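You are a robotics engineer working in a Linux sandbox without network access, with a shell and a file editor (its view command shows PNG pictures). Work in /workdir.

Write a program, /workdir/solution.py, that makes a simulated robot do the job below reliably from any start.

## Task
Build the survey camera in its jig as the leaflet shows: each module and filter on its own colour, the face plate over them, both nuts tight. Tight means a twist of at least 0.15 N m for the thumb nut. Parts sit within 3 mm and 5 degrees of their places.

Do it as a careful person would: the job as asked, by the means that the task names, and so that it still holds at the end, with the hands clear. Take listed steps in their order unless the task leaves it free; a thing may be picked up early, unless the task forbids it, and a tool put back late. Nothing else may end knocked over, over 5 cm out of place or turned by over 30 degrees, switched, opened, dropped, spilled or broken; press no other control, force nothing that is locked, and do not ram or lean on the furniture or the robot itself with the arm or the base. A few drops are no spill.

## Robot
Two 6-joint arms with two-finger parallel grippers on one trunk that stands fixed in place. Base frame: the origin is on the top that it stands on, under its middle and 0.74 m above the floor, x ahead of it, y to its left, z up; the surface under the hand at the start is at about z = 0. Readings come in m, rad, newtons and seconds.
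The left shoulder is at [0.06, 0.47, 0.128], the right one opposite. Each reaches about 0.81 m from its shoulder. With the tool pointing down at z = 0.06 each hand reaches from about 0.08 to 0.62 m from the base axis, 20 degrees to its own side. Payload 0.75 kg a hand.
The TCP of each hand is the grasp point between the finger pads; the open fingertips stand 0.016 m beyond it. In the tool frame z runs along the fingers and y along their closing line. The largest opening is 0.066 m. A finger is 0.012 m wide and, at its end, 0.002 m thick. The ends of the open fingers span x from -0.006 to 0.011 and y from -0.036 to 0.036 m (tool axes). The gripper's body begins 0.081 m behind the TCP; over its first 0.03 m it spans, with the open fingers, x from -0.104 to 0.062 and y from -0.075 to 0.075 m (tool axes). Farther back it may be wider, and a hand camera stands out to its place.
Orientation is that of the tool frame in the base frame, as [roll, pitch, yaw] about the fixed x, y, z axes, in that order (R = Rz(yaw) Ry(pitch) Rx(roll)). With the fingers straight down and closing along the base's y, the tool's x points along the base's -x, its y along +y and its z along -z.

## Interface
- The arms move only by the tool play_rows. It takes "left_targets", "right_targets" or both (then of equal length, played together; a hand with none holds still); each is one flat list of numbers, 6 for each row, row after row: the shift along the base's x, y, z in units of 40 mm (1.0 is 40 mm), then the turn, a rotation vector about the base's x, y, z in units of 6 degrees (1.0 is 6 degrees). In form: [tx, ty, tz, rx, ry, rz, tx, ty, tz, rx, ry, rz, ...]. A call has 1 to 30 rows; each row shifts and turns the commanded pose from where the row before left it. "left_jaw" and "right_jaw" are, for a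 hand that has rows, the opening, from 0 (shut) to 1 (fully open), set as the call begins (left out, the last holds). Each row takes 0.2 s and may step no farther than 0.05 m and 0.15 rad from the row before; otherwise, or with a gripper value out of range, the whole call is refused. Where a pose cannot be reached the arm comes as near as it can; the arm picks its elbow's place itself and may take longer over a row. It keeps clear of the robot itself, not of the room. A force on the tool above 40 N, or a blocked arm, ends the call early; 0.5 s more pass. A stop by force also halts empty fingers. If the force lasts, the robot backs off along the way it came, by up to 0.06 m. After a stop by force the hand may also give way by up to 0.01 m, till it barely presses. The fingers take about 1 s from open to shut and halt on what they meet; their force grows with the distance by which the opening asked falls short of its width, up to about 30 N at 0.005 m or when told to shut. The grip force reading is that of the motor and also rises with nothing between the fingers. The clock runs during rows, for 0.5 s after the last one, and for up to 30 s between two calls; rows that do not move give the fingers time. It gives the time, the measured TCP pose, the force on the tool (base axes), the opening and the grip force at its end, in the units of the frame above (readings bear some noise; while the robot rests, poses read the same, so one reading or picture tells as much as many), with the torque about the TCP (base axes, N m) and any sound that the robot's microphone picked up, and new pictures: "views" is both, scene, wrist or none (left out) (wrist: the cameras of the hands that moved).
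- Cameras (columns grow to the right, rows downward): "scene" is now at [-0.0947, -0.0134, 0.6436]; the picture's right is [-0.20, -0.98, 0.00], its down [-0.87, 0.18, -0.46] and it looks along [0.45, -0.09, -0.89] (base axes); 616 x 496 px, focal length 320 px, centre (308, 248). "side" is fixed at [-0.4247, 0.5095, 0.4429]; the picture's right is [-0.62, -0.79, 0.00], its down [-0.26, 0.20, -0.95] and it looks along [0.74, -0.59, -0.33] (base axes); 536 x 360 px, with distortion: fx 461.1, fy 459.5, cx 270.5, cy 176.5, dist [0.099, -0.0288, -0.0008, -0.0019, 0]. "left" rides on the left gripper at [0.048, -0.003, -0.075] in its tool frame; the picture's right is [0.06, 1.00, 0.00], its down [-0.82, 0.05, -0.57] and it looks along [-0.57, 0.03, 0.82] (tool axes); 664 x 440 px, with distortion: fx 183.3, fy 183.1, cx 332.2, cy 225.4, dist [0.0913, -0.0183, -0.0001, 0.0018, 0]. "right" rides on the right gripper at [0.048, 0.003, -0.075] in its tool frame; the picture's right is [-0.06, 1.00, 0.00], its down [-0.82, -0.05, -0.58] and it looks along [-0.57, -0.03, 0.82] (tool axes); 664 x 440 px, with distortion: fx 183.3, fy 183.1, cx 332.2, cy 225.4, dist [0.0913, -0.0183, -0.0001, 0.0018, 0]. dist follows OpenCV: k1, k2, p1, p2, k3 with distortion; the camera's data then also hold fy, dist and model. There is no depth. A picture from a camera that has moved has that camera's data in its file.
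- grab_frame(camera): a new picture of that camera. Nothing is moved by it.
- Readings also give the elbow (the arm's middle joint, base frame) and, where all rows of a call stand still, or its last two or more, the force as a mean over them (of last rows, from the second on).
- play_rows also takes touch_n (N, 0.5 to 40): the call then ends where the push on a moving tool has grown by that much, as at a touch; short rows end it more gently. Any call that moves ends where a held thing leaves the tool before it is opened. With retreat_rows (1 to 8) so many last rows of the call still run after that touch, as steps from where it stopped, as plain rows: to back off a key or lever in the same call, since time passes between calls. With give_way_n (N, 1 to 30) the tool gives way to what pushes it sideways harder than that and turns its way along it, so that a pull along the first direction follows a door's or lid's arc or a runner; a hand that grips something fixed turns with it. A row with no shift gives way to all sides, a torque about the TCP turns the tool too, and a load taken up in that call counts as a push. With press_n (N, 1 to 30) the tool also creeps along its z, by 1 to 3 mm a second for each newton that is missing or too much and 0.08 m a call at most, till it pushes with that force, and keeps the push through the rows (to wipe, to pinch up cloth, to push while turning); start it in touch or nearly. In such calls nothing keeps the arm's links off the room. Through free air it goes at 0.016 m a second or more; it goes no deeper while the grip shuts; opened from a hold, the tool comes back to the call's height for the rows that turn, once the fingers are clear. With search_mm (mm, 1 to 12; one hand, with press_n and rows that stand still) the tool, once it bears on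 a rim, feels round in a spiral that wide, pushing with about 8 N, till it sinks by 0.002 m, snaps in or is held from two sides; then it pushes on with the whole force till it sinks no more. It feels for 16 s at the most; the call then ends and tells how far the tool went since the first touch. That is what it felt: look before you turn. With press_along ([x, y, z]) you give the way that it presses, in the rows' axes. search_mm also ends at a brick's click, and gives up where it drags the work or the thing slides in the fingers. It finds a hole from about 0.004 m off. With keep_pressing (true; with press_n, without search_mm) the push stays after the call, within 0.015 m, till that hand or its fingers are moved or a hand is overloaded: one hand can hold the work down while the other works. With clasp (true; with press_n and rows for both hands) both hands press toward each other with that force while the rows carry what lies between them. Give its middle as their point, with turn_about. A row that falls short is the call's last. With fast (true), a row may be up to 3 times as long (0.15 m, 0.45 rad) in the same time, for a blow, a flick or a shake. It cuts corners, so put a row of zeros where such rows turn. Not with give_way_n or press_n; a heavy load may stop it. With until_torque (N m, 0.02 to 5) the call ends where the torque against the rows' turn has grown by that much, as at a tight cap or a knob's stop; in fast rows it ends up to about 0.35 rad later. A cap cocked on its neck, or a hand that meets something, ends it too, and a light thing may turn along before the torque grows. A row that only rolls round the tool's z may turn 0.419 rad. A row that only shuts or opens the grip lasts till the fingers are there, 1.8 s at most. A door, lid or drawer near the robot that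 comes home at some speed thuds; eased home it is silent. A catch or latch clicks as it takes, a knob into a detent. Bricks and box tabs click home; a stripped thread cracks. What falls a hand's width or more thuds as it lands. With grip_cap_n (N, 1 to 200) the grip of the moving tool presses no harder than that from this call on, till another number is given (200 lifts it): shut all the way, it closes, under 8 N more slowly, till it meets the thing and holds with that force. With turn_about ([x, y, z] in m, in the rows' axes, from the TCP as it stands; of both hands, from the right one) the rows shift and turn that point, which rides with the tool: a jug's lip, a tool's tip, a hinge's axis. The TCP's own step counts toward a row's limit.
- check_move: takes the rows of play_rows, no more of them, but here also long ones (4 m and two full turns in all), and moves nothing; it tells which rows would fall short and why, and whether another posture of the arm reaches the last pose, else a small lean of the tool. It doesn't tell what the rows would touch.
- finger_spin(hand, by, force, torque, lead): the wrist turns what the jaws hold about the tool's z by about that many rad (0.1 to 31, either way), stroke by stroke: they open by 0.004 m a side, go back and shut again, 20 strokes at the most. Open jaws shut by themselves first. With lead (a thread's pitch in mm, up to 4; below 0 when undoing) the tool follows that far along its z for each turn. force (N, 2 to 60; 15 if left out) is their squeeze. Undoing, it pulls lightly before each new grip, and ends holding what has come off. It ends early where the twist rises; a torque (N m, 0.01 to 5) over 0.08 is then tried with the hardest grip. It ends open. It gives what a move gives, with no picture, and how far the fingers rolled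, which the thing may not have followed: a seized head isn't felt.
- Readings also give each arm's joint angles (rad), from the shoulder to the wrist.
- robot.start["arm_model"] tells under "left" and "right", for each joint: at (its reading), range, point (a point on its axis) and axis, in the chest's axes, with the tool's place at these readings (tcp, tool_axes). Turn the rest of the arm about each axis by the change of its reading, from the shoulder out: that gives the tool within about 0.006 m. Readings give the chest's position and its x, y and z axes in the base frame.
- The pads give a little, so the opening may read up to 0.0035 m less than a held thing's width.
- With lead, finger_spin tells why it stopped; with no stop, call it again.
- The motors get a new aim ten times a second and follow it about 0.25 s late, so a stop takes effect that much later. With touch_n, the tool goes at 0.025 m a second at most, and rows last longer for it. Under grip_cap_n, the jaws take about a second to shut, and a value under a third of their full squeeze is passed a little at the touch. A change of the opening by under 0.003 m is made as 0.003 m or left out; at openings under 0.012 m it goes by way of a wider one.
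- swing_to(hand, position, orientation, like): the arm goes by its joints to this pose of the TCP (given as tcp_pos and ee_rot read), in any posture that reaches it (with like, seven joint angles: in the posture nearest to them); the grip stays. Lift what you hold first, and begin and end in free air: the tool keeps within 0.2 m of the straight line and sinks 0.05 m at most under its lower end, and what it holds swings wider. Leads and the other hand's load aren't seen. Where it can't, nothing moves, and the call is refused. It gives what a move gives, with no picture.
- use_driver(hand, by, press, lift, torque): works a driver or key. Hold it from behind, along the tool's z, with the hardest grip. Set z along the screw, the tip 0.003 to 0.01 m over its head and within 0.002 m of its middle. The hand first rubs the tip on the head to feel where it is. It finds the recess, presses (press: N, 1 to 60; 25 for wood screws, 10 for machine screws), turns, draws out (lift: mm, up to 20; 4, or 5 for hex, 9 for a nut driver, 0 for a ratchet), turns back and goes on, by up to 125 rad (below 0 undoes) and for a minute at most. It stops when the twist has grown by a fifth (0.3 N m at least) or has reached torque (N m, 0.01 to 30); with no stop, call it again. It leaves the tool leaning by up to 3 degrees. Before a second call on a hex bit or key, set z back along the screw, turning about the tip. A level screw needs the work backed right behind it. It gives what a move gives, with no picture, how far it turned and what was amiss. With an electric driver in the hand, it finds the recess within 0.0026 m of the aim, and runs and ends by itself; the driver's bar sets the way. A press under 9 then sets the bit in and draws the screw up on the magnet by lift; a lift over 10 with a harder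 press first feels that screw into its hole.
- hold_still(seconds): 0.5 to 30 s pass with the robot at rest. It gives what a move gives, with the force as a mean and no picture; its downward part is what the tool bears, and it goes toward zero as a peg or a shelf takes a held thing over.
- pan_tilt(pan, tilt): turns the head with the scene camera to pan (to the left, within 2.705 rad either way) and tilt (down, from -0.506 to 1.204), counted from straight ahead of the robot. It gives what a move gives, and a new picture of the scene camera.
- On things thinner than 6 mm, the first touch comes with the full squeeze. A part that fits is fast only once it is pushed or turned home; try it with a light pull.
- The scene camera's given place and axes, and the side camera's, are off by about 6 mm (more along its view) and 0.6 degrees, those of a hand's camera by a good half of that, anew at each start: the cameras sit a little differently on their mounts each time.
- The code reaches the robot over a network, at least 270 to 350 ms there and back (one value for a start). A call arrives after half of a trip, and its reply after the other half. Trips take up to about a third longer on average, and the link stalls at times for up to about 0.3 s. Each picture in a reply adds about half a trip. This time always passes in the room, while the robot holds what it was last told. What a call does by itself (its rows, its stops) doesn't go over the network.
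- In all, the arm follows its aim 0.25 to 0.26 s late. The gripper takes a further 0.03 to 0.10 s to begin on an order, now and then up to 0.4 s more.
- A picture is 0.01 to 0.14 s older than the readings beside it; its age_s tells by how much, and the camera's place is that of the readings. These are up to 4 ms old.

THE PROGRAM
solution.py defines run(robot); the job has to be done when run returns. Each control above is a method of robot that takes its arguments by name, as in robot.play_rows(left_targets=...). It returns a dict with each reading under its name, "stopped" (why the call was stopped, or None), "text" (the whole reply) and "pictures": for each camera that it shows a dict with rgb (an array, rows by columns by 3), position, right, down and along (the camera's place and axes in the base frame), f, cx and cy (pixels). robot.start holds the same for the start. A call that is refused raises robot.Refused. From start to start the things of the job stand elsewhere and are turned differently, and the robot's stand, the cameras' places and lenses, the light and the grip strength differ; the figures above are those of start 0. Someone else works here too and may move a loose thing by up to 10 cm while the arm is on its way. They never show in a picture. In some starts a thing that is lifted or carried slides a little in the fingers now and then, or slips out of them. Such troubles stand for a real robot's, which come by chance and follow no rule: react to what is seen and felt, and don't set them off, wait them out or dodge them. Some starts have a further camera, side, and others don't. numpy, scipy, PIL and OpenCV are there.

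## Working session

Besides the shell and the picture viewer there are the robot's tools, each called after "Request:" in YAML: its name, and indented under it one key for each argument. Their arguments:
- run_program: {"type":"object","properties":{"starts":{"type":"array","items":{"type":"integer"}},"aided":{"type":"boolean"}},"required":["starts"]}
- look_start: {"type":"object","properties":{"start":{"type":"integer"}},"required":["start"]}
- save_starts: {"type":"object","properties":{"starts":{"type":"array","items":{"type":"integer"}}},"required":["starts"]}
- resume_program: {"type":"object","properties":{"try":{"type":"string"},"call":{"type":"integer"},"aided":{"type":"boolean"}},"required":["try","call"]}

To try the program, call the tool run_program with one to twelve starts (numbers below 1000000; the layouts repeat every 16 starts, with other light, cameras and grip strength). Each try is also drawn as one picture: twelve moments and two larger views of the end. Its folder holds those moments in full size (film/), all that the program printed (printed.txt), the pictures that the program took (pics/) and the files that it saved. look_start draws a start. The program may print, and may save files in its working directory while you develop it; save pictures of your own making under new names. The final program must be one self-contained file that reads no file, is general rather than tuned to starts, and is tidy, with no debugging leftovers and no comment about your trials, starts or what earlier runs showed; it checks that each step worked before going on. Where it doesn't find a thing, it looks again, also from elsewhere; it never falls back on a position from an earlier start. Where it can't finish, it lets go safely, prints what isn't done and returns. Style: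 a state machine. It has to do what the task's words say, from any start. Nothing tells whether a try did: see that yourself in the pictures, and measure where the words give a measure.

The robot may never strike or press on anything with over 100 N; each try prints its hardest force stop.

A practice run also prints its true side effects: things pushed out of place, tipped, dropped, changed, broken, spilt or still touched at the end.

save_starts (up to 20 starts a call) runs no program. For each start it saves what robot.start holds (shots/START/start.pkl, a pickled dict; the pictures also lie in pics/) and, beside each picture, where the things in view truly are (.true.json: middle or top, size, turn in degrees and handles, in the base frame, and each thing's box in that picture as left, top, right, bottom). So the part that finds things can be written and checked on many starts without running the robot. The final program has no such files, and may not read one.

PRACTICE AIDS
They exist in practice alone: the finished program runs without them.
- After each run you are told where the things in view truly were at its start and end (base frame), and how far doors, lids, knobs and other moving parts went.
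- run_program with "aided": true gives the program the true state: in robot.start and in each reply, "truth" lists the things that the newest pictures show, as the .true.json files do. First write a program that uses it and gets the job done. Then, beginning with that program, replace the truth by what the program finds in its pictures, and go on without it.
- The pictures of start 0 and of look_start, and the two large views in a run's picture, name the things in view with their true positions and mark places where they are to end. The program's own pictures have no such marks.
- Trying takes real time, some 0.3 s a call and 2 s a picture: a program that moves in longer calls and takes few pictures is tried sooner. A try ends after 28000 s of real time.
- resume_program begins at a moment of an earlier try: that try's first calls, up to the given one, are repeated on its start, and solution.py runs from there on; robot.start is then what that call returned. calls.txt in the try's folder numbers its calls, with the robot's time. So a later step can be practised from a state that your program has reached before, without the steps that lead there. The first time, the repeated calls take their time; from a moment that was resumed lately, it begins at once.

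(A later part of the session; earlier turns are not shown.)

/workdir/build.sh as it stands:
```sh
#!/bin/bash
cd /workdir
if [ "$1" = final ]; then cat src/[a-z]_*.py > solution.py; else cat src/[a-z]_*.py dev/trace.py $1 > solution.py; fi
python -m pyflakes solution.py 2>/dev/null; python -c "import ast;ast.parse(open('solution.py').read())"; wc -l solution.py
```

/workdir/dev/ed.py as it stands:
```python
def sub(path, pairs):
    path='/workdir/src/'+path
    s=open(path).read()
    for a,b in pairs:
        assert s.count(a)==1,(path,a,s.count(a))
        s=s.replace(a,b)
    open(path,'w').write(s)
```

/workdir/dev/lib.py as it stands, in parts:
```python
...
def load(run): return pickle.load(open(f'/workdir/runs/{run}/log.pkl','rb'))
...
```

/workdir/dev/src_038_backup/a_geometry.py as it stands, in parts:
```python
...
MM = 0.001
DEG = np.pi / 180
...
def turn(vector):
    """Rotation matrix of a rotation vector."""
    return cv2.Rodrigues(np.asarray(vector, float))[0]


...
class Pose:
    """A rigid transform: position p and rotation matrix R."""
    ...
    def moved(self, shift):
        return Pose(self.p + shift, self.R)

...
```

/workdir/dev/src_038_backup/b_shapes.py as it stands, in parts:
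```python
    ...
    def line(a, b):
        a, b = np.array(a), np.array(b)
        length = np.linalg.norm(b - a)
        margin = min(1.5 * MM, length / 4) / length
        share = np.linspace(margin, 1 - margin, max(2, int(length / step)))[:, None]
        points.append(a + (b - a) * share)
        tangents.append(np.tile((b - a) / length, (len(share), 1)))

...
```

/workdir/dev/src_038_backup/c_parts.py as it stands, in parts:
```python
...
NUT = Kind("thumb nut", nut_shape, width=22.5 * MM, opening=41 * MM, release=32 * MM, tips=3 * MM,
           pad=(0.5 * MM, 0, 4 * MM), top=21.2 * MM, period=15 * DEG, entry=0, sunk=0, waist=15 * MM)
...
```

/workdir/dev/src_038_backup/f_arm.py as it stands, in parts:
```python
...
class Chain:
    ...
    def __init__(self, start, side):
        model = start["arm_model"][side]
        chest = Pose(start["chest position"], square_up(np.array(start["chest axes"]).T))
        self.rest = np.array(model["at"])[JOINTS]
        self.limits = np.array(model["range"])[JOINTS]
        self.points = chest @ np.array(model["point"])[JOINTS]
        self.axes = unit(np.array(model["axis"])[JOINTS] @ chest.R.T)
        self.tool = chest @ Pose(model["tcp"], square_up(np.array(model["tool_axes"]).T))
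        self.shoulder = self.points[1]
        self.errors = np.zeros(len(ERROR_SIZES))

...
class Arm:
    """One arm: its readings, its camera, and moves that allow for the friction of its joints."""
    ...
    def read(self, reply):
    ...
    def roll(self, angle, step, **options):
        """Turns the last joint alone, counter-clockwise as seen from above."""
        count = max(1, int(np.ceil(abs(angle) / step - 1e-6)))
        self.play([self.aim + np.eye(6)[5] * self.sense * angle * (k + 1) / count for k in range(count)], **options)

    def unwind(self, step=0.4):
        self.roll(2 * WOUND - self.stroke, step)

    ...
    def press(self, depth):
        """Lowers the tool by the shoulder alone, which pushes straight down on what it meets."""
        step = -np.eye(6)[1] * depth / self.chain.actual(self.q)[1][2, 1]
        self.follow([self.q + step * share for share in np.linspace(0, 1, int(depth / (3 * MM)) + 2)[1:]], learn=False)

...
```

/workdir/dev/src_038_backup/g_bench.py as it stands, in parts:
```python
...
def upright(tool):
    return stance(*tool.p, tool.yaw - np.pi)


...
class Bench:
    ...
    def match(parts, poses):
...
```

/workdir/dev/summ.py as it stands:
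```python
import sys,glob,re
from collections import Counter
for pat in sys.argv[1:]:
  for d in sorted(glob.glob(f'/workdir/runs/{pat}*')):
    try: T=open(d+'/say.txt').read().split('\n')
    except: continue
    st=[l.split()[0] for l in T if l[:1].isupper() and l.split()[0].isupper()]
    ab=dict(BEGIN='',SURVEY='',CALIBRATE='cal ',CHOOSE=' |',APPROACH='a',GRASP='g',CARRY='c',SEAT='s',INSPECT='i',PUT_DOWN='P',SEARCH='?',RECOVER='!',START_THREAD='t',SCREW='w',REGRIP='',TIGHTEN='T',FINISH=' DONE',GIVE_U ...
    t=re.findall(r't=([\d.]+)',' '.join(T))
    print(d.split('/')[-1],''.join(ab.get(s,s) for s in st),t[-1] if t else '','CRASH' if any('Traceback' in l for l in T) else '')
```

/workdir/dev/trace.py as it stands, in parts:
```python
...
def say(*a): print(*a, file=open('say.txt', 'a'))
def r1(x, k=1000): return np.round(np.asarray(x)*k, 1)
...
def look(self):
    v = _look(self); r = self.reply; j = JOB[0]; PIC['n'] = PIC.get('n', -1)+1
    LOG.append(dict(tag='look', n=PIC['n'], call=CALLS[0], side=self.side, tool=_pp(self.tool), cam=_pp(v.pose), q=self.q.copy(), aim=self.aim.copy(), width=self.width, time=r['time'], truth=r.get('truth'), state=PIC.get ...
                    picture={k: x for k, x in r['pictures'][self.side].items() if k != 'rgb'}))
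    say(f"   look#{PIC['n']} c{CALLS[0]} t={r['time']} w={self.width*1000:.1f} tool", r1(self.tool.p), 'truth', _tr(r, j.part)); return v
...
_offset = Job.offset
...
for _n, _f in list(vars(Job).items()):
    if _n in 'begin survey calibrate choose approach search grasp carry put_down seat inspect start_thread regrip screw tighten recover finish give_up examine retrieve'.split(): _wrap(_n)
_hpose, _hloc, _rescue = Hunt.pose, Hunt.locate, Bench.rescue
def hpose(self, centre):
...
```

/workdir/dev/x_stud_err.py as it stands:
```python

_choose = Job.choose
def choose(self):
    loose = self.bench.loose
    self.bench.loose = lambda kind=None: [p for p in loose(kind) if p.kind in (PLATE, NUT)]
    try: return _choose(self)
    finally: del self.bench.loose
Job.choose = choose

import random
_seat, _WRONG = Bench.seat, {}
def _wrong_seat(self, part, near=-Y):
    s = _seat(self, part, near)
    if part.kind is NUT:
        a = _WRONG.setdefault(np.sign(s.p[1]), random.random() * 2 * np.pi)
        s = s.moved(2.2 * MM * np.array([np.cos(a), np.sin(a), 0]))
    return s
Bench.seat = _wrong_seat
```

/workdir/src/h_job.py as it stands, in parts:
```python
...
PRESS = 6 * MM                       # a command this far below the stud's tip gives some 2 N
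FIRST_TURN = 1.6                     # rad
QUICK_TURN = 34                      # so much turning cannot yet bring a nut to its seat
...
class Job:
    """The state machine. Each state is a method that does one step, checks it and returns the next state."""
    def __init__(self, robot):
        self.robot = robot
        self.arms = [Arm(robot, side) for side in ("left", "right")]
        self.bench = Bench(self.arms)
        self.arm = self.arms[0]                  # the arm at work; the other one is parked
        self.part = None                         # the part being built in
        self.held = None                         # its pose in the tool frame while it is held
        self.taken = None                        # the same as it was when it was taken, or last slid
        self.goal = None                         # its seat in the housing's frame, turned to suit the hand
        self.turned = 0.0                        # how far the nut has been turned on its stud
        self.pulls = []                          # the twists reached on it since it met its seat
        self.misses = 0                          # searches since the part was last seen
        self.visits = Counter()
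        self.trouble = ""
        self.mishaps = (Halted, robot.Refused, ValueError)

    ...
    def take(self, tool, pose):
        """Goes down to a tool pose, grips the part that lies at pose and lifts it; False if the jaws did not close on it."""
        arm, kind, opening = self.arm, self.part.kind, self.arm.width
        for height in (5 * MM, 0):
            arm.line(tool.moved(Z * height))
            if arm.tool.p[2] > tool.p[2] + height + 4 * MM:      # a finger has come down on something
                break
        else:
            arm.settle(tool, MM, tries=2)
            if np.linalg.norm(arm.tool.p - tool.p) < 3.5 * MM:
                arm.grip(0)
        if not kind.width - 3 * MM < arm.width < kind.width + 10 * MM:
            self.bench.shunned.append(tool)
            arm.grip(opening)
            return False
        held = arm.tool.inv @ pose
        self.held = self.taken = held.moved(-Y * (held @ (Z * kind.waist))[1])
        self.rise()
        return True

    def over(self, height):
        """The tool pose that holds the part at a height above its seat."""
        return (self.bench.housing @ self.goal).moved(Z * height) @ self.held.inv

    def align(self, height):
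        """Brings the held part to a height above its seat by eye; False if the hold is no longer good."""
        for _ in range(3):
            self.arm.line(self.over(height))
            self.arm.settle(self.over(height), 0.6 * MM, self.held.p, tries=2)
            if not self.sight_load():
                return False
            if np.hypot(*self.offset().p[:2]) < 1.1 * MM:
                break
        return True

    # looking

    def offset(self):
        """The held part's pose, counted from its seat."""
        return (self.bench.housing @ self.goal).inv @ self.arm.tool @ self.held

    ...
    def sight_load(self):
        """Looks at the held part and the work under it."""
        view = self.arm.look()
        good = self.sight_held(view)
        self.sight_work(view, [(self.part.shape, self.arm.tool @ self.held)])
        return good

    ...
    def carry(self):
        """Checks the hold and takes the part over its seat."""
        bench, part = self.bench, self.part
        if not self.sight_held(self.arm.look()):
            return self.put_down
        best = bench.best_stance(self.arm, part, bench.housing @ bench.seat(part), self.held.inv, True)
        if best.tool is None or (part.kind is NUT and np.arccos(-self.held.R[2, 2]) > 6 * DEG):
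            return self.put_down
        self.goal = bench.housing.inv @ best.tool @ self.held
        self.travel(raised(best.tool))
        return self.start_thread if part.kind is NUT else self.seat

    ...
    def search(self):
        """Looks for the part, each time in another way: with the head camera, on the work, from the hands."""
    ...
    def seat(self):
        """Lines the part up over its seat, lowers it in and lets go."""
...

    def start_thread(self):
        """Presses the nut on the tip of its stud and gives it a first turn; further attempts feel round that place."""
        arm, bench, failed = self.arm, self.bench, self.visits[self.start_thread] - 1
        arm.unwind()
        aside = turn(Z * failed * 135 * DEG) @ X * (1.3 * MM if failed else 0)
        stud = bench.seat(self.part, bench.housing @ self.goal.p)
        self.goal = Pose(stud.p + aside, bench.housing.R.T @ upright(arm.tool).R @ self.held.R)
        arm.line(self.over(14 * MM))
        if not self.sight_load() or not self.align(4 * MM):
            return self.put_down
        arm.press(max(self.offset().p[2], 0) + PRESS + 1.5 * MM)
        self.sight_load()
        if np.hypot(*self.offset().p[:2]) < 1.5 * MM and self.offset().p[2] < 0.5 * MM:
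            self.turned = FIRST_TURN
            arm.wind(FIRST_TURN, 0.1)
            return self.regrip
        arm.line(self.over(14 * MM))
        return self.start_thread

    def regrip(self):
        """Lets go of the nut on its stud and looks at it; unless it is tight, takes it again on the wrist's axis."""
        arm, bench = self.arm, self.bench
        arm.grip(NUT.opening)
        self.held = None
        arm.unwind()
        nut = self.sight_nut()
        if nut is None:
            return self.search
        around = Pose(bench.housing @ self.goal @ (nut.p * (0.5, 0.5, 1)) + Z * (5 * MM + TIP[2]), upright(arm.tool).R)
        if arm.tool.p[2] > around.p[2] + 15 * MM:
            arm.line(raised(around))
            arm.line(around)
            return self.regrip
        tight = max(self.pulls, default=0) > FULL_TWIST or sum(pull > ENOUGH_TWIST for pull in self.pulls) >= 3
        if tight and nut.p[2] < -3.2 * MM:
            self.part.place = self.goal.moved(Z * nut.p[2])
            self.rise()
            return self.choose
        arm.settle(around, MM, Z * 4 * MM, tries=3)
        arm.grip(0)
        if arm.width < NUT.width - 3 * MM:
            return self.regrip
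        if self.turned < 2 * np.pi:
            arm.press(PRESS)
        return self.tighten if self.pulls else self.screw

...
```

Request:
run_program:
  starts: [113,114,115,116,117,118]
  aided: true

```text
start 113: the program ran to its end; ended at 1296 s after 481 calls; force stops 0; side effects: none; picture: runs/041_start113/film.png
truly, at the start (base frame, m): blue camera module middle [0.282, 0.289, 0.02], turned -112.0 degrees; blue lens filter middle [0.182, -0.06, 0.009], turned -144.0 degrees; green camera module middle [0.436, 0.458, 0.02], turned 170.0 degrees; green lens filter middle [0.342, -0.006, 0.009], turned 97.0 degrees; red camera module middle [0.286, 0.539, 0.02], turned 32.0 degrees; red lens filter middle [0.387, 0.077, 0.009], turned 31.0 degrees; purple camera module middle [0.443, 0.302, 0.02], turned -71.0 degrees; purple lens filter middle [0.28, -0.009, 0.009], turned -164.0 degrees; face plate middle [0.186, -0.289, 0.013], turned -124.0 degrees; thumb nut middle [0.33, 0.357, 0.011], turned -5.0 degrees; thumb nut middle [0.075, 0.11, 0.011], turned 58.0 degrees; tablet computer middle [0.663, -0.4, 0.004], turned -86.0 degrees; power bank middle [0.663, -0.72, 0.008], turned -94.0 degrees; camera housing middle [0.288, 0.12, 0.032], turned -90.0 degrees; torch middle [0.663, 0.64, 0.022], turned -94.0 degrees
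truly, at the end (base frame, m): blue camera module middle [0.282, 0.289, 0.02], turned -112.0 degrees; blue lens filter middle [0.182, -0.06, 0.009], turned -144.0 degrees; green camera module middle [0.436, 0.458, 0.02], turned 170.0 degrees; green lens filter middle [0.342, -0.006, 0.009], turned 97.0 degrees; red camera module middle [0.286, 0.539, 0.02], turned 32.0 degrees; red lens filter middle [0.387, 0.077, 0.009], turned 31.0 degrees; purple camera module middle [0.443, 0.302, 0.02], turned -71.0 degrees; purple lens filter middle [0.28, -0.009, 0.009], turned -164.0 degrees; face plate middle [0.288, 0.12, 0.058], turned 90.0 degrees; thumb nut middle [0.288, 0.188, 0.06], turned -40.0 degrees; thumb nut middle [0.287, 0.052, 0.06], turned 26.0 degrees; camera housing middle [0.288, 0.12, 0.032], turned -90.0 degrees; tablet computer middle [0.663, -0.4, 0.004], turned -86.0 degrees
The survey camera is built and both nuts are tight.
visits to trouble states: {'search': 4, 'retrieve': 6, 'put_down': 6}

start 114: the program ran to its end; ended at 1437 s after 542 calls; force stops 0; side effects: none; picture: runs/041_start114/film.png
truly, at the start (base frame, m): blue camera module middle [0.389, -0.177, 0.02], turned -180.0 degrees; blue lens filter middle [0.087, -0.054, 0.009], turned -117.0 degrees; green camera module middle [0.443, -0.028, 0.02], turned 53.0 degrees; green lens filter middle [0.375, -0.083, 0.009], turned 19.0 degrees; red camera module middle [0.146, 0.199, 0.02], turned 179.0 degrees; red lens filter middle [0.296, 0.109, 0.009], turned 138.0 degrees; purple camera module middle [0.102, 0.296, 0.02], turned 86.0 degrees; purple lens filter middle [0.286, -0.323, 0.009], turned -177.0 degrees; face plate middle [0.359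, -0.431, 0.013], turned 175.0 degrees; thumb nut middle [0.455, 0.182, 0.011], turned 117.0 degrees; thumb nut middle [0.391, 0.194, 0.011], turned 36.0 degrees; camera housing middle [0.288, -0.08, 0.032], turned -90.0 degrees; leaflet middle [0.653, -0.136, 0.133], turned -90.0 degrees
truly, at the end (base frame, m): blue camera module middle [0.389, -0.177, 0.02], turned -180.0 degrees; blue lens filter middle [0.087, -0.054, 0.009], turned -117.0 degrees; green camera module middle [0.443, -0.028, 0.02], turned 53.0 degrees; green lens filter middle [0.375, -0.083, 0.009], turned 19.0 degrees; red camera module middle [0.146, 0.199, 0.02], turned 179.0 degrees; red lens filter middle [0.296, 0.109, 0.009], turned 138.0 degrees; purple camera module middle [0.102, 0.296, 0.02], turned 86.0 degrees; purple lens filter middle [0.286, -0.323, 0.009], turned -177.0 degrees; face plate middle [0.288, -0.079, 0.058], turned -91.0 degrees; thumb nut middle [0.287, -0.148, 0.06], turned 51.0 degrees; thumb nut middle [0.289, -0.012, 0.06], turned -65.0 degrees; torch middle [0.663, 0.44, 0.022], turned -94.0 degrees; camera housing middle [0.288, -0.08, 0.032], turned -91.0 degrees
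The survey camera is built and both nuts are tight.
visits to trouble states: {'recover': 1, 'search': 5, 'put_down': 7, 'retrieve': 6}

start 115: the program ran to its end; ended at 923 s after 379 calls; force stops 0; side effects: none; picture: runs/041_start115/film.png
truly, at the start (base frame, m): blue camera module middle [0.321, 0.125, 0.02], turned 97.0 degrees; blue lens filter middle [0.177, -0.217, 0.009], turned -143.0 degrees; green camera module middle [0.148, 0.2, 0.02], turned 159.0 degrees; green lens filter middle [0.292, -0.401, 0.009], turned 71.0 degrees; red camera module middle [0.177, 0.303, 0.02], turned -96.0 degrees; red lens filter middle [0.056, -0.242, 0.009], turned -126.0 degrees; purple camera module middle [0.441, 0.027, 0.02], turned -62.0 degrees; purple lens filter middle [0.15, 0.052, 0.009], turned -58.0 degrees; face plate middle [0.417, -0.094, 0.013], turned -96.0 degrees; thumb nut middle [0.389, 0.296, 0.011], turned 85.0 degrees; thumb nut middle [0.121, 0.106, 0.011], turned 131.0 degrees; camera housing middle [0.288, -0.08, 0.032], turned -90.0 degrees; leaflet middle [0.66, -0.125, 0.133], turned -95.0 degrees
truly, at the end (base frame, m): blue camera module middle [0.321, 0.125, 0.02], turned 97.0 degrees; blue lens filter middle [0.177, -0.217, 0.009], turned -143.0 degrees; green camera module middle [0.148, 0.2, 0.02], turned 159.0 degrees; green lens filter middle [0.292, -0.401, 0.009], turned 71.0 degrees; red camera module middle [0.177, 0.303, 0.02], turned -96.0 degrees; red lens filter middle [0.056, -0.242, 0.009], turned -126.0 degrees; purple camera module middle [0.441, 0.027, 0.02], turned -62.0 degrees; purple lens filter middle [0.15, 0.052, 0.009], turned -58.0 degrees; face plate middle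 [0.29, -0.079, 0.063], turned -90.0 degrees; thumb nut middle [0.389, 0.296, 0.011], turned 85.0 degrees; thumb nut middle [0.287, -0.228, 0.011], turned 163.0 degrees; torch middle [0.663, 0.44, 0.022], turned -94.0 degrees; camera housing middle [0.287, -0.08, 0.036], turned -90.0 degrees; tablet computer middle [0.663, -0.6, 0.004], turned -86.0 degrees
Stopped: 'start_thread' was tried too often. Not done: red camera module, green camera module, blue camera module, purple camera module, red lens filter, green lens filter, blue lens filter, purple lens filter, gold thumb nut, gold thumb nut
visits to trouble states: {'put_down': 7, 'search': 2, 'retrieve': 3}

start 116: the program ran to its end; ended at 1500 s after 626 calls; force stops 0; side effects: none; picture: runs/041_start116/film.png
truly, at the start (base frame, m): blue camera module middle [0.136, 0.086, 0.02], turned -6.0 degrees; blue lens filter middle [0.402, -0.002, 0.009], turned 34.0 degrees; green camera module middle [0.237, 0.265, 0.02], turned -104.0 degrees; green lens filter middle [0.458, -0.156, 0.009], turned 167.0 degrees; red camera module middle [0.321, 0.255, 0.02], turned 106.0 degrees; red lens filter middle [0.441, 0.071, 0.009], turned -166.0 degrees; purple camera module middle [0.233, 0.421, 0.02], turned -101.0 degrees; purple lens filter middle [0.311, -0.143, 0.009], turned 89.0 degrees; face plate middle [0.253, -0.362, 0.013], turned 11.0 degrees; thumb nut middle [0.285, 0.202, 0.011], turned 61.0 degrees; thumb nut middle [0.158, 0.188, 0.011], turned 167.0 degrees; tablet computer middle [0.663, -0.5, 0.004], turned -86.0 degrees; torch middle [0.663, 0.54, 0.022], turned -94.0 degrees
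truly, at the end (base frame, m): blue camera module middle [0.136, 0.086, 0.02], turned -6.0 degrees; blue lens filter middle [0.402, -0.002, 0.009], turned 34.0 degrees; green camera module middle [0.237, 0.265, 0.02], turned -104.0 degrees; green lens filter middle [0.458, -0.156, 0.009], turned 167.0 degrees; red camera module middle [0.321, 0.255, 0.02], turned 106.0 degrees; red lens filter middle [0.441, 0.071, 0.009], turned -166.0 degrees; purple camera module middle [0.233, 0.421, 0.02], turned -101.0 degrees; purple lens filter middle [0.318, -0.15, 0.009], turned 101.0 degrees; face plate middle [0.289, 0.021, 0.058], turned 90.0 degrees; thumb nut middle [0.288, 0.089, 0.06], turned -136.0 degrees; thumb nut middle [0.288, -0.047, 0.06], turned -150.0 degrees; torch middle [0.663, 0.54, 0.022], turned -94.0 degrees; tablet computer middle [0.663, -0.5, 0.004], turned -86.0 degrees
The survey camera is built and both nuts are tight.
visits to trouble states: {'put_down': 5, 'search': 4, 'retrieve': 4}

start 117: the program ran to its end; ended at 1127 s after 451 calls; force stops 0; side effects: none; picture: runs/041_start117/film.png
truly, at the start (base frame, m): blue camera module middle [0.363, 0.36, 0.02], turned 113.0 degrees; blue lens filter middle [0.413, 0.098, 0.009], turned 66.0 degrees; green camera module middle [0.16, 0.114, 0.02], turned 74.0 degrees; green lens filter middle [0.406, -0.001, 0.009], turned -77.0 degrees; red camera module middle [0.482, 0.187, 0.02], turned 77.0 degrees; red lens filter middle [0.483, -0.063, 0.009], turned 88.0 degrees; purple camera module middle [0.233, 0.367, 0.02], turned 84.0 degrees; purple lens filter middle [0.241, -0.143, 0.009], turned 166.0 degrees; face plate middle [0.198, -0.272,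 0.013], turned 162.0 degrees; thumb nut middle [0.386, 0.204, 0.011], turned -79.0 degrees; thumb nut middle [0.274, 0.229, 0.011], turned 57.0 degrees; tablet computer middle [0.663, -0.5, 0.004], turned -86.0 degrees; torch middle [0.663, 0.54, 0.022], turned -94.0 degrees
truly, at the end (base frame, m): blue camera module middle [0.363, 0.36, 0.02], turned 113.0 degrees; blue lens filter middle [0.413, 0.098, 0.009], turned 66.0 degrees; green camera module middle [0.16, 0.114, 0.02], turned 74.0 degrees; green lens filter middle [0.406, -0.001, 0.009], turned -77.0 degrees; red camera module middle [0.482, 0.187, 0.02], turned 77.0 degrees; red lens filter middle [0.483, -0.063, 0.009], turned 88.0 degrees; purple camera module middle [0.233, 0.367, 0.02], turned 84.0 degrees; purple lens filter middle [0.241, -0.143, 0.009], turned 166.0 degrees; face plate middle [0.288, 0.02, 0.058], turned -91.0 degrees; thumb nut middle [0.287, -0.048, 0.06], turned 64.0 degrees; thumb nut middle [0.289, 0.088, 0.06], turned 36.0 degrees; torch middle [0.663, 0.54, 0.022], turned -94.0 degrees; tablet computer middle [0.663, -0.5, 0.004], turned -86.0 degrees
The survey camera is built and both nuts are tight.
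visits to trouble states: {'put_down': 3, 'search': 4, 'retrieve': 2}

start 118: the program ran to its end; ended at 967 s after 402 calls; force stops 0; side effects: none; picture: runs/041_start118/film.png
truly, at the start (base frame, m): blue camera module middle [0.486, 0.225, 0.02], turned 162.0 degrees; blue lens filter middle [0.368, -0.097, 0.009], turned -158.0 degrees; green camera module middle [0.355, 0.137, 0.02], turned 52.0 degrees; green lens filter middle [0.305, -0.22, 0.009], turned -17.0 degrees; red camera module middle [0.38, 0.304, 0.02], turned -179.0 degrees; red lens filter middle [0.417, 0.053, 0.009], turned -30.0 degrees; purple camera module middle [0.145, 0.163, 0.02], turned -171.0 degrees; purple lens filter middle [0.255, -0.121, 0.009], turned -148.0 degrees; face plate middle [0.176, -0.318, 0.013], turned -37.0 degrees; thumb nut middle [0.278, 0.199, 0.011], turned 101.0 degrees; thumb nut middle [0.193, 0.371, 0.011], turned 164.0 degrees; camera housing middle [0.288, 0.02, 0.032], turned -90.0 degrees; torch middle [0.663, 0.54, 0.022], turned -94.0 degrees; leaflet middle [0.637, -0.118, 0.133], turned -99.0 degrees
truly, at the end (base frame, m): blue camera module middle [0.486, 0.225, 0.02], turned 162.0 degrees; blue lens filter middle [0.368, -0.097, 0.009], turned -158.0 degrees; green camera module middle [0.355, 0.137, 0.02], turned 52.0 degrees; green lens filter middle [0.305, -0.22, 0.009], turned -17.0 degrees; red camera module middle [0.38, 0.304, 0.02], turned -179.0 degrees; red lens filter middle [0.417, 0.053, 0.009], turned -30.0 degrees; purple camera module middle [0.145, 0.163, 0.02], turned -171.0 degrees; purple lens filter middle [0.255, -0.121, 0.009], turned -148.0 degrees; face plate middle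 [0.288, 0.02, 0.058], turned -91.0 degrees; thumb nut middle [0.287, -0.048, 0.06], turned -129.0 degrees; thumb nut middle [0.289, 0.088, 0.06], turned -155.0 degrees; torch middle [0.663, 0.54, 0.022], turned -94.0 degrees; tablet computer middle [0.663, -0.5, 0.004], turned -86.0 degrees
The survey camera is built and both nuts are tight.
visits to trouble states: {'put_down': 5, 'search': 1, 'retrieve': 4}
```

```bash
cd /workdir && python dev/summ.py 041; python - <<'EOF'
import re,glob
for d in sorted(glob.glob('runs/041_*')):
    print(d)
    T=open(d+'/say.txt').read().split('\n')
    state=None; rec=[]
    for i,l in enumerate(T):
        m=re.match(r'^([A-Z_]+) ',l)
        if m:
            if state=='START_THREAD' and rec:
                print('   ',' || '.join(rec[-2:]),'->',m.group(1))
            if state=='REGRIP' and last=='START_THREAD': print('         after release:',rec[:1],'->',m.group(1))
            last=state; state=m.group(1); rec=[]
        if 'look#' in l:
            tool=[float(x) for x in re.search(r'tool \[([^\]]*)\]',l).group(1).split()]
            tr=eval(l.split('truth')[1] or '[]')
            tr=sorted(tr,key=lambda t:(t[0][0]-tool[0])**2+(t[0][1]-tool[1])**2)[:1]
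            rec.append(f"tz {tool[2]} {tr[0] if tr else None}")
        if 'offset' in l and rec: rec[-1]+=' '+re.sub(r' +',' ',l.strip())
EOF
```

```text
041_start113 cal  |agcsi |agctt??eeUPeUPeUPeUPeUPeagctt??eeUPeagctwwwwwwwT |agctwwwwwwwT | DONE 1290.8 
041_start114 cal  |ag!?eagcsi |agcPagct??eeUPeUPeUPeagctwwwwwwwT |agcttw?eUPeagctt?eUPeUPeagctwwwwwwwT | DONE 1431.6 
041_start115 cal  |agcsi |agcPagct??eeUPeagcttttttttPeUPeUPeagctttPeagc GAVE UPP 916.3 
041_start116 cal  |agcssi |agcPagctt?eUPeagct?eUPeagctt?eUPeagct?eUPeagctwwwwwwwT |agcttttwwwwwwwTTT | DONE 1495.3 
041_start117 cal  |agcsi |agcPaga?eagctwwwwwwwTTT |agctt??eeUPeagctt?eUPeagctwwwwwwwT | DONE 1122.0 
041_start118 cal  |agcsi |agcPagagctwwwwwwwTT |aga?eUPeUPeUPeUPeagctttwwwwwwwTT | DONE 962.1 
runs/041_start113Traceback (most recent call last):
  File "<stdin>", line 15, in <module>
  File "<string>", line 0
    
SyntaxError: invalid syntax
```

```bash
cd /workdir && cat > dev/thr.py <<'EOF'
import re,glob,sys
for d in sorted(sum((glob.glob(f'/workdir/runs/{p}*') for p in sys.argv[1:]),[])):
    print(d.split('/')[-1])
    T=open(d+'/say.txt').read().split('\n')
    state=last=None; rec=[]
    for i,l in enumerate(T):
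        m=re.match(r'^([A-Z_]+) ',l)
        if m:
            if state=='START_THREAD' and rec:
                print('  ',c,' || '.join(rec[-2:]),'->',m.group(1))
            if state=='REGRIP' and last=='START_THREAD': print('         after release:',rec[:1],'->',m.group(1))
            last=state; state=m.group(1); rec=[]; c=re.search(r' (c\d+) ',l).group(1)
        if 'look#' in l:
            tool=[float(x) for x in re.search(r'tool \[([^\]]*)\]',l).group(1).split()]
            tr=eval(l.split('truth')[1].strip() or '[]')
            tr=sorted(tr,key=lambda t:(t[0][0]-tool[0])**2+(t[0][1]-tool[1])**2)[:1]
            rec.append(f"tz {tool[2]} {tr[0] if tr else None}")
        if 'offset' in l and rec: rec[-1]+=' '+re.sub(r' +',' ',l.strip()).replace('offset','o').split('lean')[0]+'h'+l.split()[-1].strip(']')
EOF
python dev/thr.py 041 | sed 's/, /,/g'
```

```text
041_start113
   c63 tz 78.3 ([289,53,71],173.0,0) o [-0. 0.3 3.9] h || tz 72.3 ([288,53,65],173.0,0) o [ 1.3 1.3 -3.2] h20.3 -> START_THREAD
   c73 tz 78.3 ([288,54,71],174.0,1) o [-0.3 0.2 4.4] h18.6 || tz 73.4 ([288,54,66],174.0,1) o [-0.1 0.2 0.1] h18.1 -> REGRIP
         after release: ['tz 73.3 ([296,71,61],134.0,90)'] -> SEARCH
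   c246 tz 78.8 ([288,51,72],-172.0,0) o [0.1 0.5 4.6] h19.1 || tz 71.8 ([288,51,65],-175.0,0) o [ 2.2 -0.6 -2.7] h19.4 -> START_THREAD
   c254 tz 78.0 ([292,52,71],-175.0,3) o [-0.5 -0.6 2.9] h19.6 || tz 72.8 ([291,53,66],-175.0,2) o [ 0.3 -1.4 -2.3] h20.1 -> REGRIP
         after release: ['tz 72.3 ([304,69,60],132.0,96)'] -> SEARCH
   c334 tz 77.7 ([290,52,71],52.0,0) o [-0.6 -0.5 4. ] h18.5 || tz 71.5 ([289,52,65],53.0,0) o [ 0.4 0.6 -3.6] h19.7 -> REGRIP
         after release: ['tz 70.9 ([288,53,65],-36.0,0)'] -> SCREW
   c416 tz 76.7 ([287,189,69],-13.0,0) o [-0.8 0.1 2.8] h18.9 || tz 73.2 ([287,189,66],-13.0,1) o [-0.9 0.2 -0.8] h18.9 -> REGRIP
         after release: ['tz 71.8 ([287,188,65],-109.0,0)'] -> SCREW
041_start114
   c98 tz 80.2 ([289,-145,71],-144.0,0) o [0.4 0.1 4.5] h20.9 || tz 74.4 ([290,-145,66],-144.0,5) o [ 0.9 -1.1 -0.2] h19.9 -> REGRIP
         after release: ['tz 74.2 ([299,-129,61],143.0,90)'] -> SEARCH
   c205 tz 78.2 ([288,-144,70],136.0,0) o [ 0.6 -0. 4.1] h19.3 || tz 73.9 ([288,-144,66],136.0,1) o [ 0.8 1.1 -1. ] h19.9 -> REGRIP
         after release: ['tz 72.6 ([289,-147,65],46.0,0)'] -> SCREW
   c289 tz 77.6 ([290,-11,68],161.0,0) o [0.2 0.3 3. ] h19.9 || tz 73.9 ([289,-11,65],161.0,0) o [ 0.7 1.5 -0.8] h -> START_THREAD
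   c297 tz 77.9 ([288,-11,69],162.0,0) o [0.2 0.2 3.4] h19.8 || tz 75.0 ([288,-10,66],162.0,0) o [1.2 0.2 0.3] h20.1 -> REGRIP
         after release: ['tz 75.0 ([288,-8,66],71.0,6)'] -> SCREW
   c372 tz 78.5 ([288,-12,71],-13.0,0) o [-0. -0.9 5.7] h17.9 || tz 72.2 ([288,-11,65],-13.0,0) o [ 1. -2.3 -1.1] h18.5 -> START_THREAD
   c382 tz 76.6 ([291,-10,69],-12.0,1) o [-0.3 -0.7 3.1] h18.8 || tz 73.4 ([291,-10,66],-12.0,1) o [ 0. -0.2 0.2] h18.4 -> REGRIP
         after release: ['tz 72.8 ([246,106,12],163.0,90)'] -> SEARCH
   c467 tz 78.5 ([288,-11,69],-38.0,0) o [-0.1 0.1 4.3] h19.2 || tz 73.9 ([288,-11,65],-38.0,0) o [-0.1 -0.7 -0.7] h19.7 -> REGRIP
         after release: ['tz 74.1 ([288,-11,65],-130.0,0)'] -> SCREW
041_start115
   c83 tz 77.4 ([291,-145,71],-73.0,0) o [-0.4 -0. 5.1] h17.7 || tz 71.4 ([291,-145,65],-72.0,5) o [-1. -0.9 -0.1] h17.1 -> REGRIP
         after release: ['tz 70.9 ([309,-136,61],-50.0,90)'] -> SEARCH
   c157 tz 77.8 ([290,-146,69],-8.0,1) o [0.9 0.4 2.2] h21.1 || tz 73.2 ([289,-148,65],-8.0,0) o [ 3.7 1. -2.5] h21.2 -> START_THREAD
   c167 tz 85.5 ([290,-149,79],-11.0,6) o [4.7 1.1 1.1] h || tz 82.2 ([289,-149,75],-11.0,4) o [ 2.7 -0.1 -1.5] h18.8 -> START_THREAD
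   c185 tz 87.6 ([291,-146,81],-15.0,8) o [-0.4 0.8 6.8] h || tz 81.2 ([289,-146,75],-15.0,4) o [ 3.6 -1.3 -3.1] h19.1 -> START_THREAD
   c199 tz 87.4 ([291,-144,81],-9.0,7) o [0.6 0.7 3.9] h18.7 || tz 76.9 ([290,-145,71],-9.0,3) o [-2.7 -0.6 -5. ] h17.6 -> START_THREAD
   c211 tz 87.2 ([290,-148,81],-12.0,7) o [-0.3 -0.3 4.9] h17.4 || tz 81.4 ([289,-149,75],-12.0,4) o [ 2.7 -0.7 0.2] h17.1 -> START_THREAD
   c219 tz 84.3 ([291,-144,78],-8.0,6) o [ 0.1 -0.8 3.3] h17.5 || tz 74.3 ([289,-146,68],-8.0,2) o [ 5.9 2.7 -2.7] h18.4 -> START_THREAD
   c229 tz 79.1 ([292,-145,74],-13.0,6) o [-0.1 2.9 5.4] h || tz 69.2 ([292,-147,69],-14.0,5) o [ 0.1 3.4 -0.1] h11.6 -> START_THREAD
   c247 tz 84.8 ([290,-139,85],-9.0,7) || tz 70.3 ([290,-146,72],-10.0,6) -> PUT_DOWN
   c317 tz 82.0 ([290,-143,74],2.0,0) o [ 0.8 -0.4 4.4] h20.1 || tz 76.8 ([292,-143,69],2.0,11) o [ 0.3 -1.1 1.1] h18.1 -> START_THREAD
   c327 tz 79.6 ([291,-144,72],6.0,10) o [0.2 0.5 4.1] h17.9 || tz 77.1 ([292,-144,70],6.0,10) o [0.1 0.3 0.8] h18.7 -> START_THREAD
   c335 tz 88.9 ([292,-144,80],2.0,20) || tz 78.9 ([292,-143,71],3.0,7) -> PUT_DOWN
041_start116
   c94 tz 81.3 ([289,-50,70],-61.0,4) o [ 0.3 -1.3 4.8] h21.6 || tz 76.2 ([288,-49,65],-61.0,0) o [ 1.8 -1.2 -1.7] h22.9 -> START_THREAD
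   c112 tz 82.9 ([287,-49,71],-62.0,1) o [-0.6 0.3 5. ] h22.9 || tz 77.2 ([286,-50,66],-62.0,1) o [-0.7 1.1 -0. ] h22.5 -> REGRIP
         after release: ['tz 77.4 ([284,-76,14],179.0,102)'] -> SEARCH
   c176 tz 79.0 ([288,-51,71],-178.0,0) o [ 0.7 -0. 4.3] h19.9 || tz 73.7 ([288,-52,66],-179.0,0) o [ 1.3 -0.3 -1.2] h20.1 -> REGRIP
         after release: ['tz 73.3 ([288,-108,12],138.0,90)'] -> SEARCH
   c242 tz 77.6 ([289,-48,70],50.0,0) o [-0.2 0.1 4.1] h18.6 || tz 72.0 ([289,-48,65],51.0,0) o [-1.5 0.1 -1.1] h18.1 -> START_THREAD
   c251 tz 78.6 ([286,-50,71],51.0,1) o [-0. -0.3 4.4] h19.4 || tz 73.3 ([286,-51,66],51.0,1) o [ 0.3 -0.6 -0.4] h18.8 -> REGRIP
         after release: ['tz 72.5 ([294,-155,11],-142.0,64)'] -> SEARCH
   c316 tz 79.5 ([288,-52,72],92.0,0) o [ 0.6 -0.2 4.9] h19.7 || tz 73.9 ([288,-52,66],92.0,1) o [ 1.4 -0.3 -0.8] h19.7 -> REGRIP
         after release: ['tz 72.6 ([352,-92,12],-32.0,90)'] -> SEARCH
   c389 tz 79.3 ([288,-49,70],-130.0,1) o [-0.2 -0.1 3.4] h21.1 || tz 74.0 ([288,-48,65],-129.0,0) o [-1. 0.2 -1.2] h20.2 -> REGRIP
         after release: ['tz 73.3 ([287,-48,65],143.0,0)'] -> SCREW
   c479 tz 75.7 ([288,88,69],-106.0,0) o [-0.4 -0.6 3. ] h17.8 || tz 71.1 ([288,88,65],-106.0,0) o [-1.4 -1.3 -1.5] h17.9 -> START_THREAD
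   c487 tz 77.3 ([287,88,70],-106.0,3) o [-0.7 0.1 4. ] h18.2 || tz 71.7 ([287,88,65],-104.0,0) o [-2.1 0.3 -1.2] h -> START_THREAD
   c497 tz 77.3 ([286,85,70],-103.0,3) o [0.8 0.3 3.6] h18.8 || tz 72.9 ([286,85,66],-103.0,4) o [0.7 1.5 0.1] h -> START_THREAD
   c507 tz 78.4 ([287,89,71],-102.0,4) o [-0.3 0.1 5. ] h18.6 || tz 72.1 ([287,89,65],-102.0,0) o [-0.2 -0.6 -1.7] h18.9 -> REGRIP
         after release: ['tz 71.2 ([287,89,65],169.0,0)'] -> SCREW
041_start117
   c101 tz 78.6 ([288,-45,70],148.0,0) o [ 0.5 -0.2 3.6] h20.2 || tz 74.9 ([288,-45,66],148.0,1) o [ 0.7 -0.4 -0.4] h20.3 -> REGRIP
         after release: ['tz 73.2 ([288,-47,65],58.0,0)'] -> SCREW
   c221 tz 78.6 ([290,89,70],-136.0,1) o [0.1 0.2 4.2] h19.2 || tz 73.6 ([289,88,65],-137.0,0) o [ 1.2 1.5 -1.3] h19.9 -> START_THREAD
   c231 tz 78.7 ([288,91,70],-137.0,0) o [ 0.5 -0.3 4.1] h19.7 || tz 74.9 ([288,90,66],-137.0,0) o [0.4 0.2 0.3] h19.5 -> REGRIP
         after release: ['tz 73.8 ([281,84,64],-180.0,40)'] -> SEARCH
   c304 tz 78.8 ([291,88,71],99.0,0) o [0.5 0.2 5.1] h18.7 || tz 72.6 ([289,88,65],99.0,0) o [-1. -1.2 -0.8] h18.3 -> START_THREAD
   c314 tz 78.0 ([291,90,70],100.0,0) o [0.1 0.2 4.4] h18.3 || tz 73.8 ([291,91,66],100.0,1) o [-0.4 0.5 0.1] h18.7 -> REGRIP
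         after release: ['tz 72.1 ([289,-48,60],65.0,0)'] -> SEARCH
   c382 tz 77.1 ([288,89,70],61.0,1) o [-0.2 0.2 4. ] h18.4 || tz 72.6 ([288,89,65],62.0,0) o [ 1. -0.5 -0.9] h18.4 -> REGRIP
         after release: ['tz 69.1 ([288,89,65],-30.0,0)'] -> SCREW
041_start118
   c93 tz 79.4 ([290,-45,70],-89.0,1) o [-0.3 0. 4.7] h19.9 || tz 75.1 ([290,-45,66],-89.0,0) o [-0.1 0.3 0.1] h20.1 -> REGRIP
         after release: ['tz 74.2 ([289,-47,65],-180.0,0)'] -> SCREW
   c299 tz 76.9 ([288,91,68],-124.0,1) o [-0.1 0. 2.9] h19.4 || tz 75.2 ([288,91,66],-124.0,0) o [-0.1 0.2 0.9] h19.4 -> START_THREAD
   c309 tz 78.7 ([288,92,70],-124.0,1) o [ 0.8 -0.4 4.7] h19.6 || tz 74.9 ([288,92,66],-124.0,1) o [ 0.8 -0.5 0.9] h19.7 -> START_THREAD
   c319 tz 79.2 ([289,89,70],-124.0,1) o [-0.5 -0.9 5.1] h19.4 || tz 73.9 ([289,89,65],-124.0,0) o [-1.1 -0.7 -0.6] h19.8 -> REGRIP
         after release: ['tz 72.0 ([289,88,65],145.0,0)'] -> SCREW
```

```bash
cd /workdir && python - <<'EOF'
import pickle,numpy as np
s=pickle.load(open('runs/041_start113/log.pkl','rb'))[0]['start']
print(s['arm_model']['left']['range'][-1], s['arm_model']['right']['range'][-1])
import sys; sys.path.insert(0,'dev')
from ed import sub
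T=open('src/h_job.py').read()
a=T.index('    def start_thread(self):'); b=T.index('    def regrip(self):')
sub('h_job.py',[
(T[a:b],'''    def feel_stud(self):
        """Sets the nut's flat underside on the tip of its stud, to learn the height at which it is not in the thread."""
        self.arm.unwind()
        self.perched = self.touch_stud(self.arm.tool.R[:, 1] * BESIDE)
        if self.perched is None:
            return self.put_down
        self.leave_stud()
        return self.start_thread

    def start_thread(self):
        """Presses the nut on its stud and, if it sinks in, gives it a first turn; further attempts feel round that place."""
        failed = self.visits[self.start_thread] - 1
        self.arm.unwind()
        height = self.touch_stud(turn(Z * failed * 135 * DEG) @ X * (1.6 * MM if failed else 0))
        if height is None:
            return self.put_down
        if height > self.perched - SUNK:
            self.leave_stud()
            return self.feel_stud
        self.turned = FIRST_TURN
        self.arm.wind(FIRST_TURN, 0.1)
        return self.regrip

'''),
("return self.start_thread if part.kind is NUT else self.seat","return self.feel_stud if part.kind is NUT else self.seat"),
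("""                break
        return True

    # looking
""","""                break
        return True

    def touch_stud(self, aside):
        \"\"\"Presses the nut on its stud, aside of the middle; gives the tool's height, or None if the hold is no longer good.\"\"\"
        arm, housing = self.arm, self.bench.housing
        stud = housing @ self.bench.seat(self.part, housing @ self.goal.p)
        self.goal = housing.inv @ Pose(stud.p + aside * (1, 1, 0), upright(arm.tool).R @ self.held.R)
        arm.line(self.over(14 * MM))
        if not self.sight_load() or not self.align(4 * MM):
            return None
        arm.press(max(self.offset().p[2], 0) + PRESS + 1.5 * MM)
        return arm.tool.p[2]

    def leave_stud(self):
        \"\"\"Turns the nut back a little, lest its thread has caught, and lifts it off.\"\"\"
        self.arm.roll(0.2, 0.1)
        self.arm.line(self.arm.tool.moved(Z * 12 * MM))

    # looking
"""),
("FIRST_TURN = 1.6 ","BESIDE = 5.5 * MM                    # so far off its stud's middle a nut rests on its flat underside\nSUNK = 0.6 * MM                      # a nut lies some 1.1 mm lower than that once its thread has found the stud\nFIRST_TURN = 1.6 "),
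("        self.turned = 0.0                        # how far","        self.perched = None                      # the tool's height with the nut on top of its stud\n        self.turned = 0.0                        # how far"),
])
T=open('dev/trace.py').read()
T=T.replace("inspect start_thread regrip","inspect feel_stud start_thread regrip")
T=T.replace("_hpose, _hloc, _rescue =","""_touch, _wind = Job.touch_stud, Arm.wind
def touch_stud(self, aside):
    h = _touch(self, aside)
    if h is not None:
        v = self.arm.look(); say(f"     touch {h*1000:.2f} diff {((h - self.perched)*1000 if PIC['state'] == 'start_thread' else 0):.2f} force", self.arm.reply[self.arm.side + '_wrist_force'], 'offset', r1(_offset(self).p))
    return h
def wind(self, angle, step):
    r = _wind(self, angle, step)
    if PIC['state'] == 'start_thread': say(f"     turned diff {(self.tool.p[2] - JOB[0].perched)*1000:.2f}")
    return r
Job.touch_stud, Arm.wind = touch_stud, wind
_hpose, _hloc, _rescue =""")
open('dev/trace.py','w').write(T)
T=open('dev/summ.py').read().replace("START_THREAD='t'","FEEL_STUD='f',START_THREAD='t'"); open('dev/summ.py','w').write(T)
EOF
cat > dev/thr.py <<'EOF'
import re,glob,sys
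for d in sorted(sum((glob.glob(f'/workdir/runs/{p}*') for p in sys.argv[1:]),[])):
    print(d.split('/')[-1])
    T=open(d+'/say.txt').read().split('\n')
    state=last=None; tr=None; first=False; out=''
    for l in T:
        m=re.match(r'^([A-Z_]+) ',l)
        if m:
            last,state=state,m.group(1); first=state=='REGRIP' and last=='START_THREAD'
            if last in('START_THREAD','FEEL_STUD') and state not in('START_THREAD','REGRIP'): print('  ',out,'->',state); out=''
            if state=='FEEL_STUD': out=re.search(r' (c\d+) ',l).group(1)
        if 'look#' in l:
            tool=[float(x) for x in re.search(r'tool \[([^\]]*)\]',l).group(1).split()]
            t=sorted(eval(l.split('truth')[1].strip() or '[]'),key=lambda t:(t[0][0]-tool[0])**2+(t[0][1]-tool[1])**2)
            tr=str((t[0][0],t[0][2])).replace(' ','') if t else None
            if first: print('  ',out,'released',tr); first=False; out=''
        if ' touch ' in l: out+=f" {tr} "+(l.split()[3] if state=='START_THREAD' else 'ref')
        if ' turned diff' in l: out+=' turned '+l.split()[-1]
EOF
./build.sh dev/x_stud_err.py
```

```text
[-3.05433, 3.05433] [-3.05433, 3.05433]
2052 solution.py
```

```bash
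cd /workdir && sed -i 's/self.arm.roll(0.2, 0.1)/self.arm.roll(0.12, 0.1)/' src/h_job.py && ./build.sh dev/x_stud_err.py
```

```text
2052 solution.py
```

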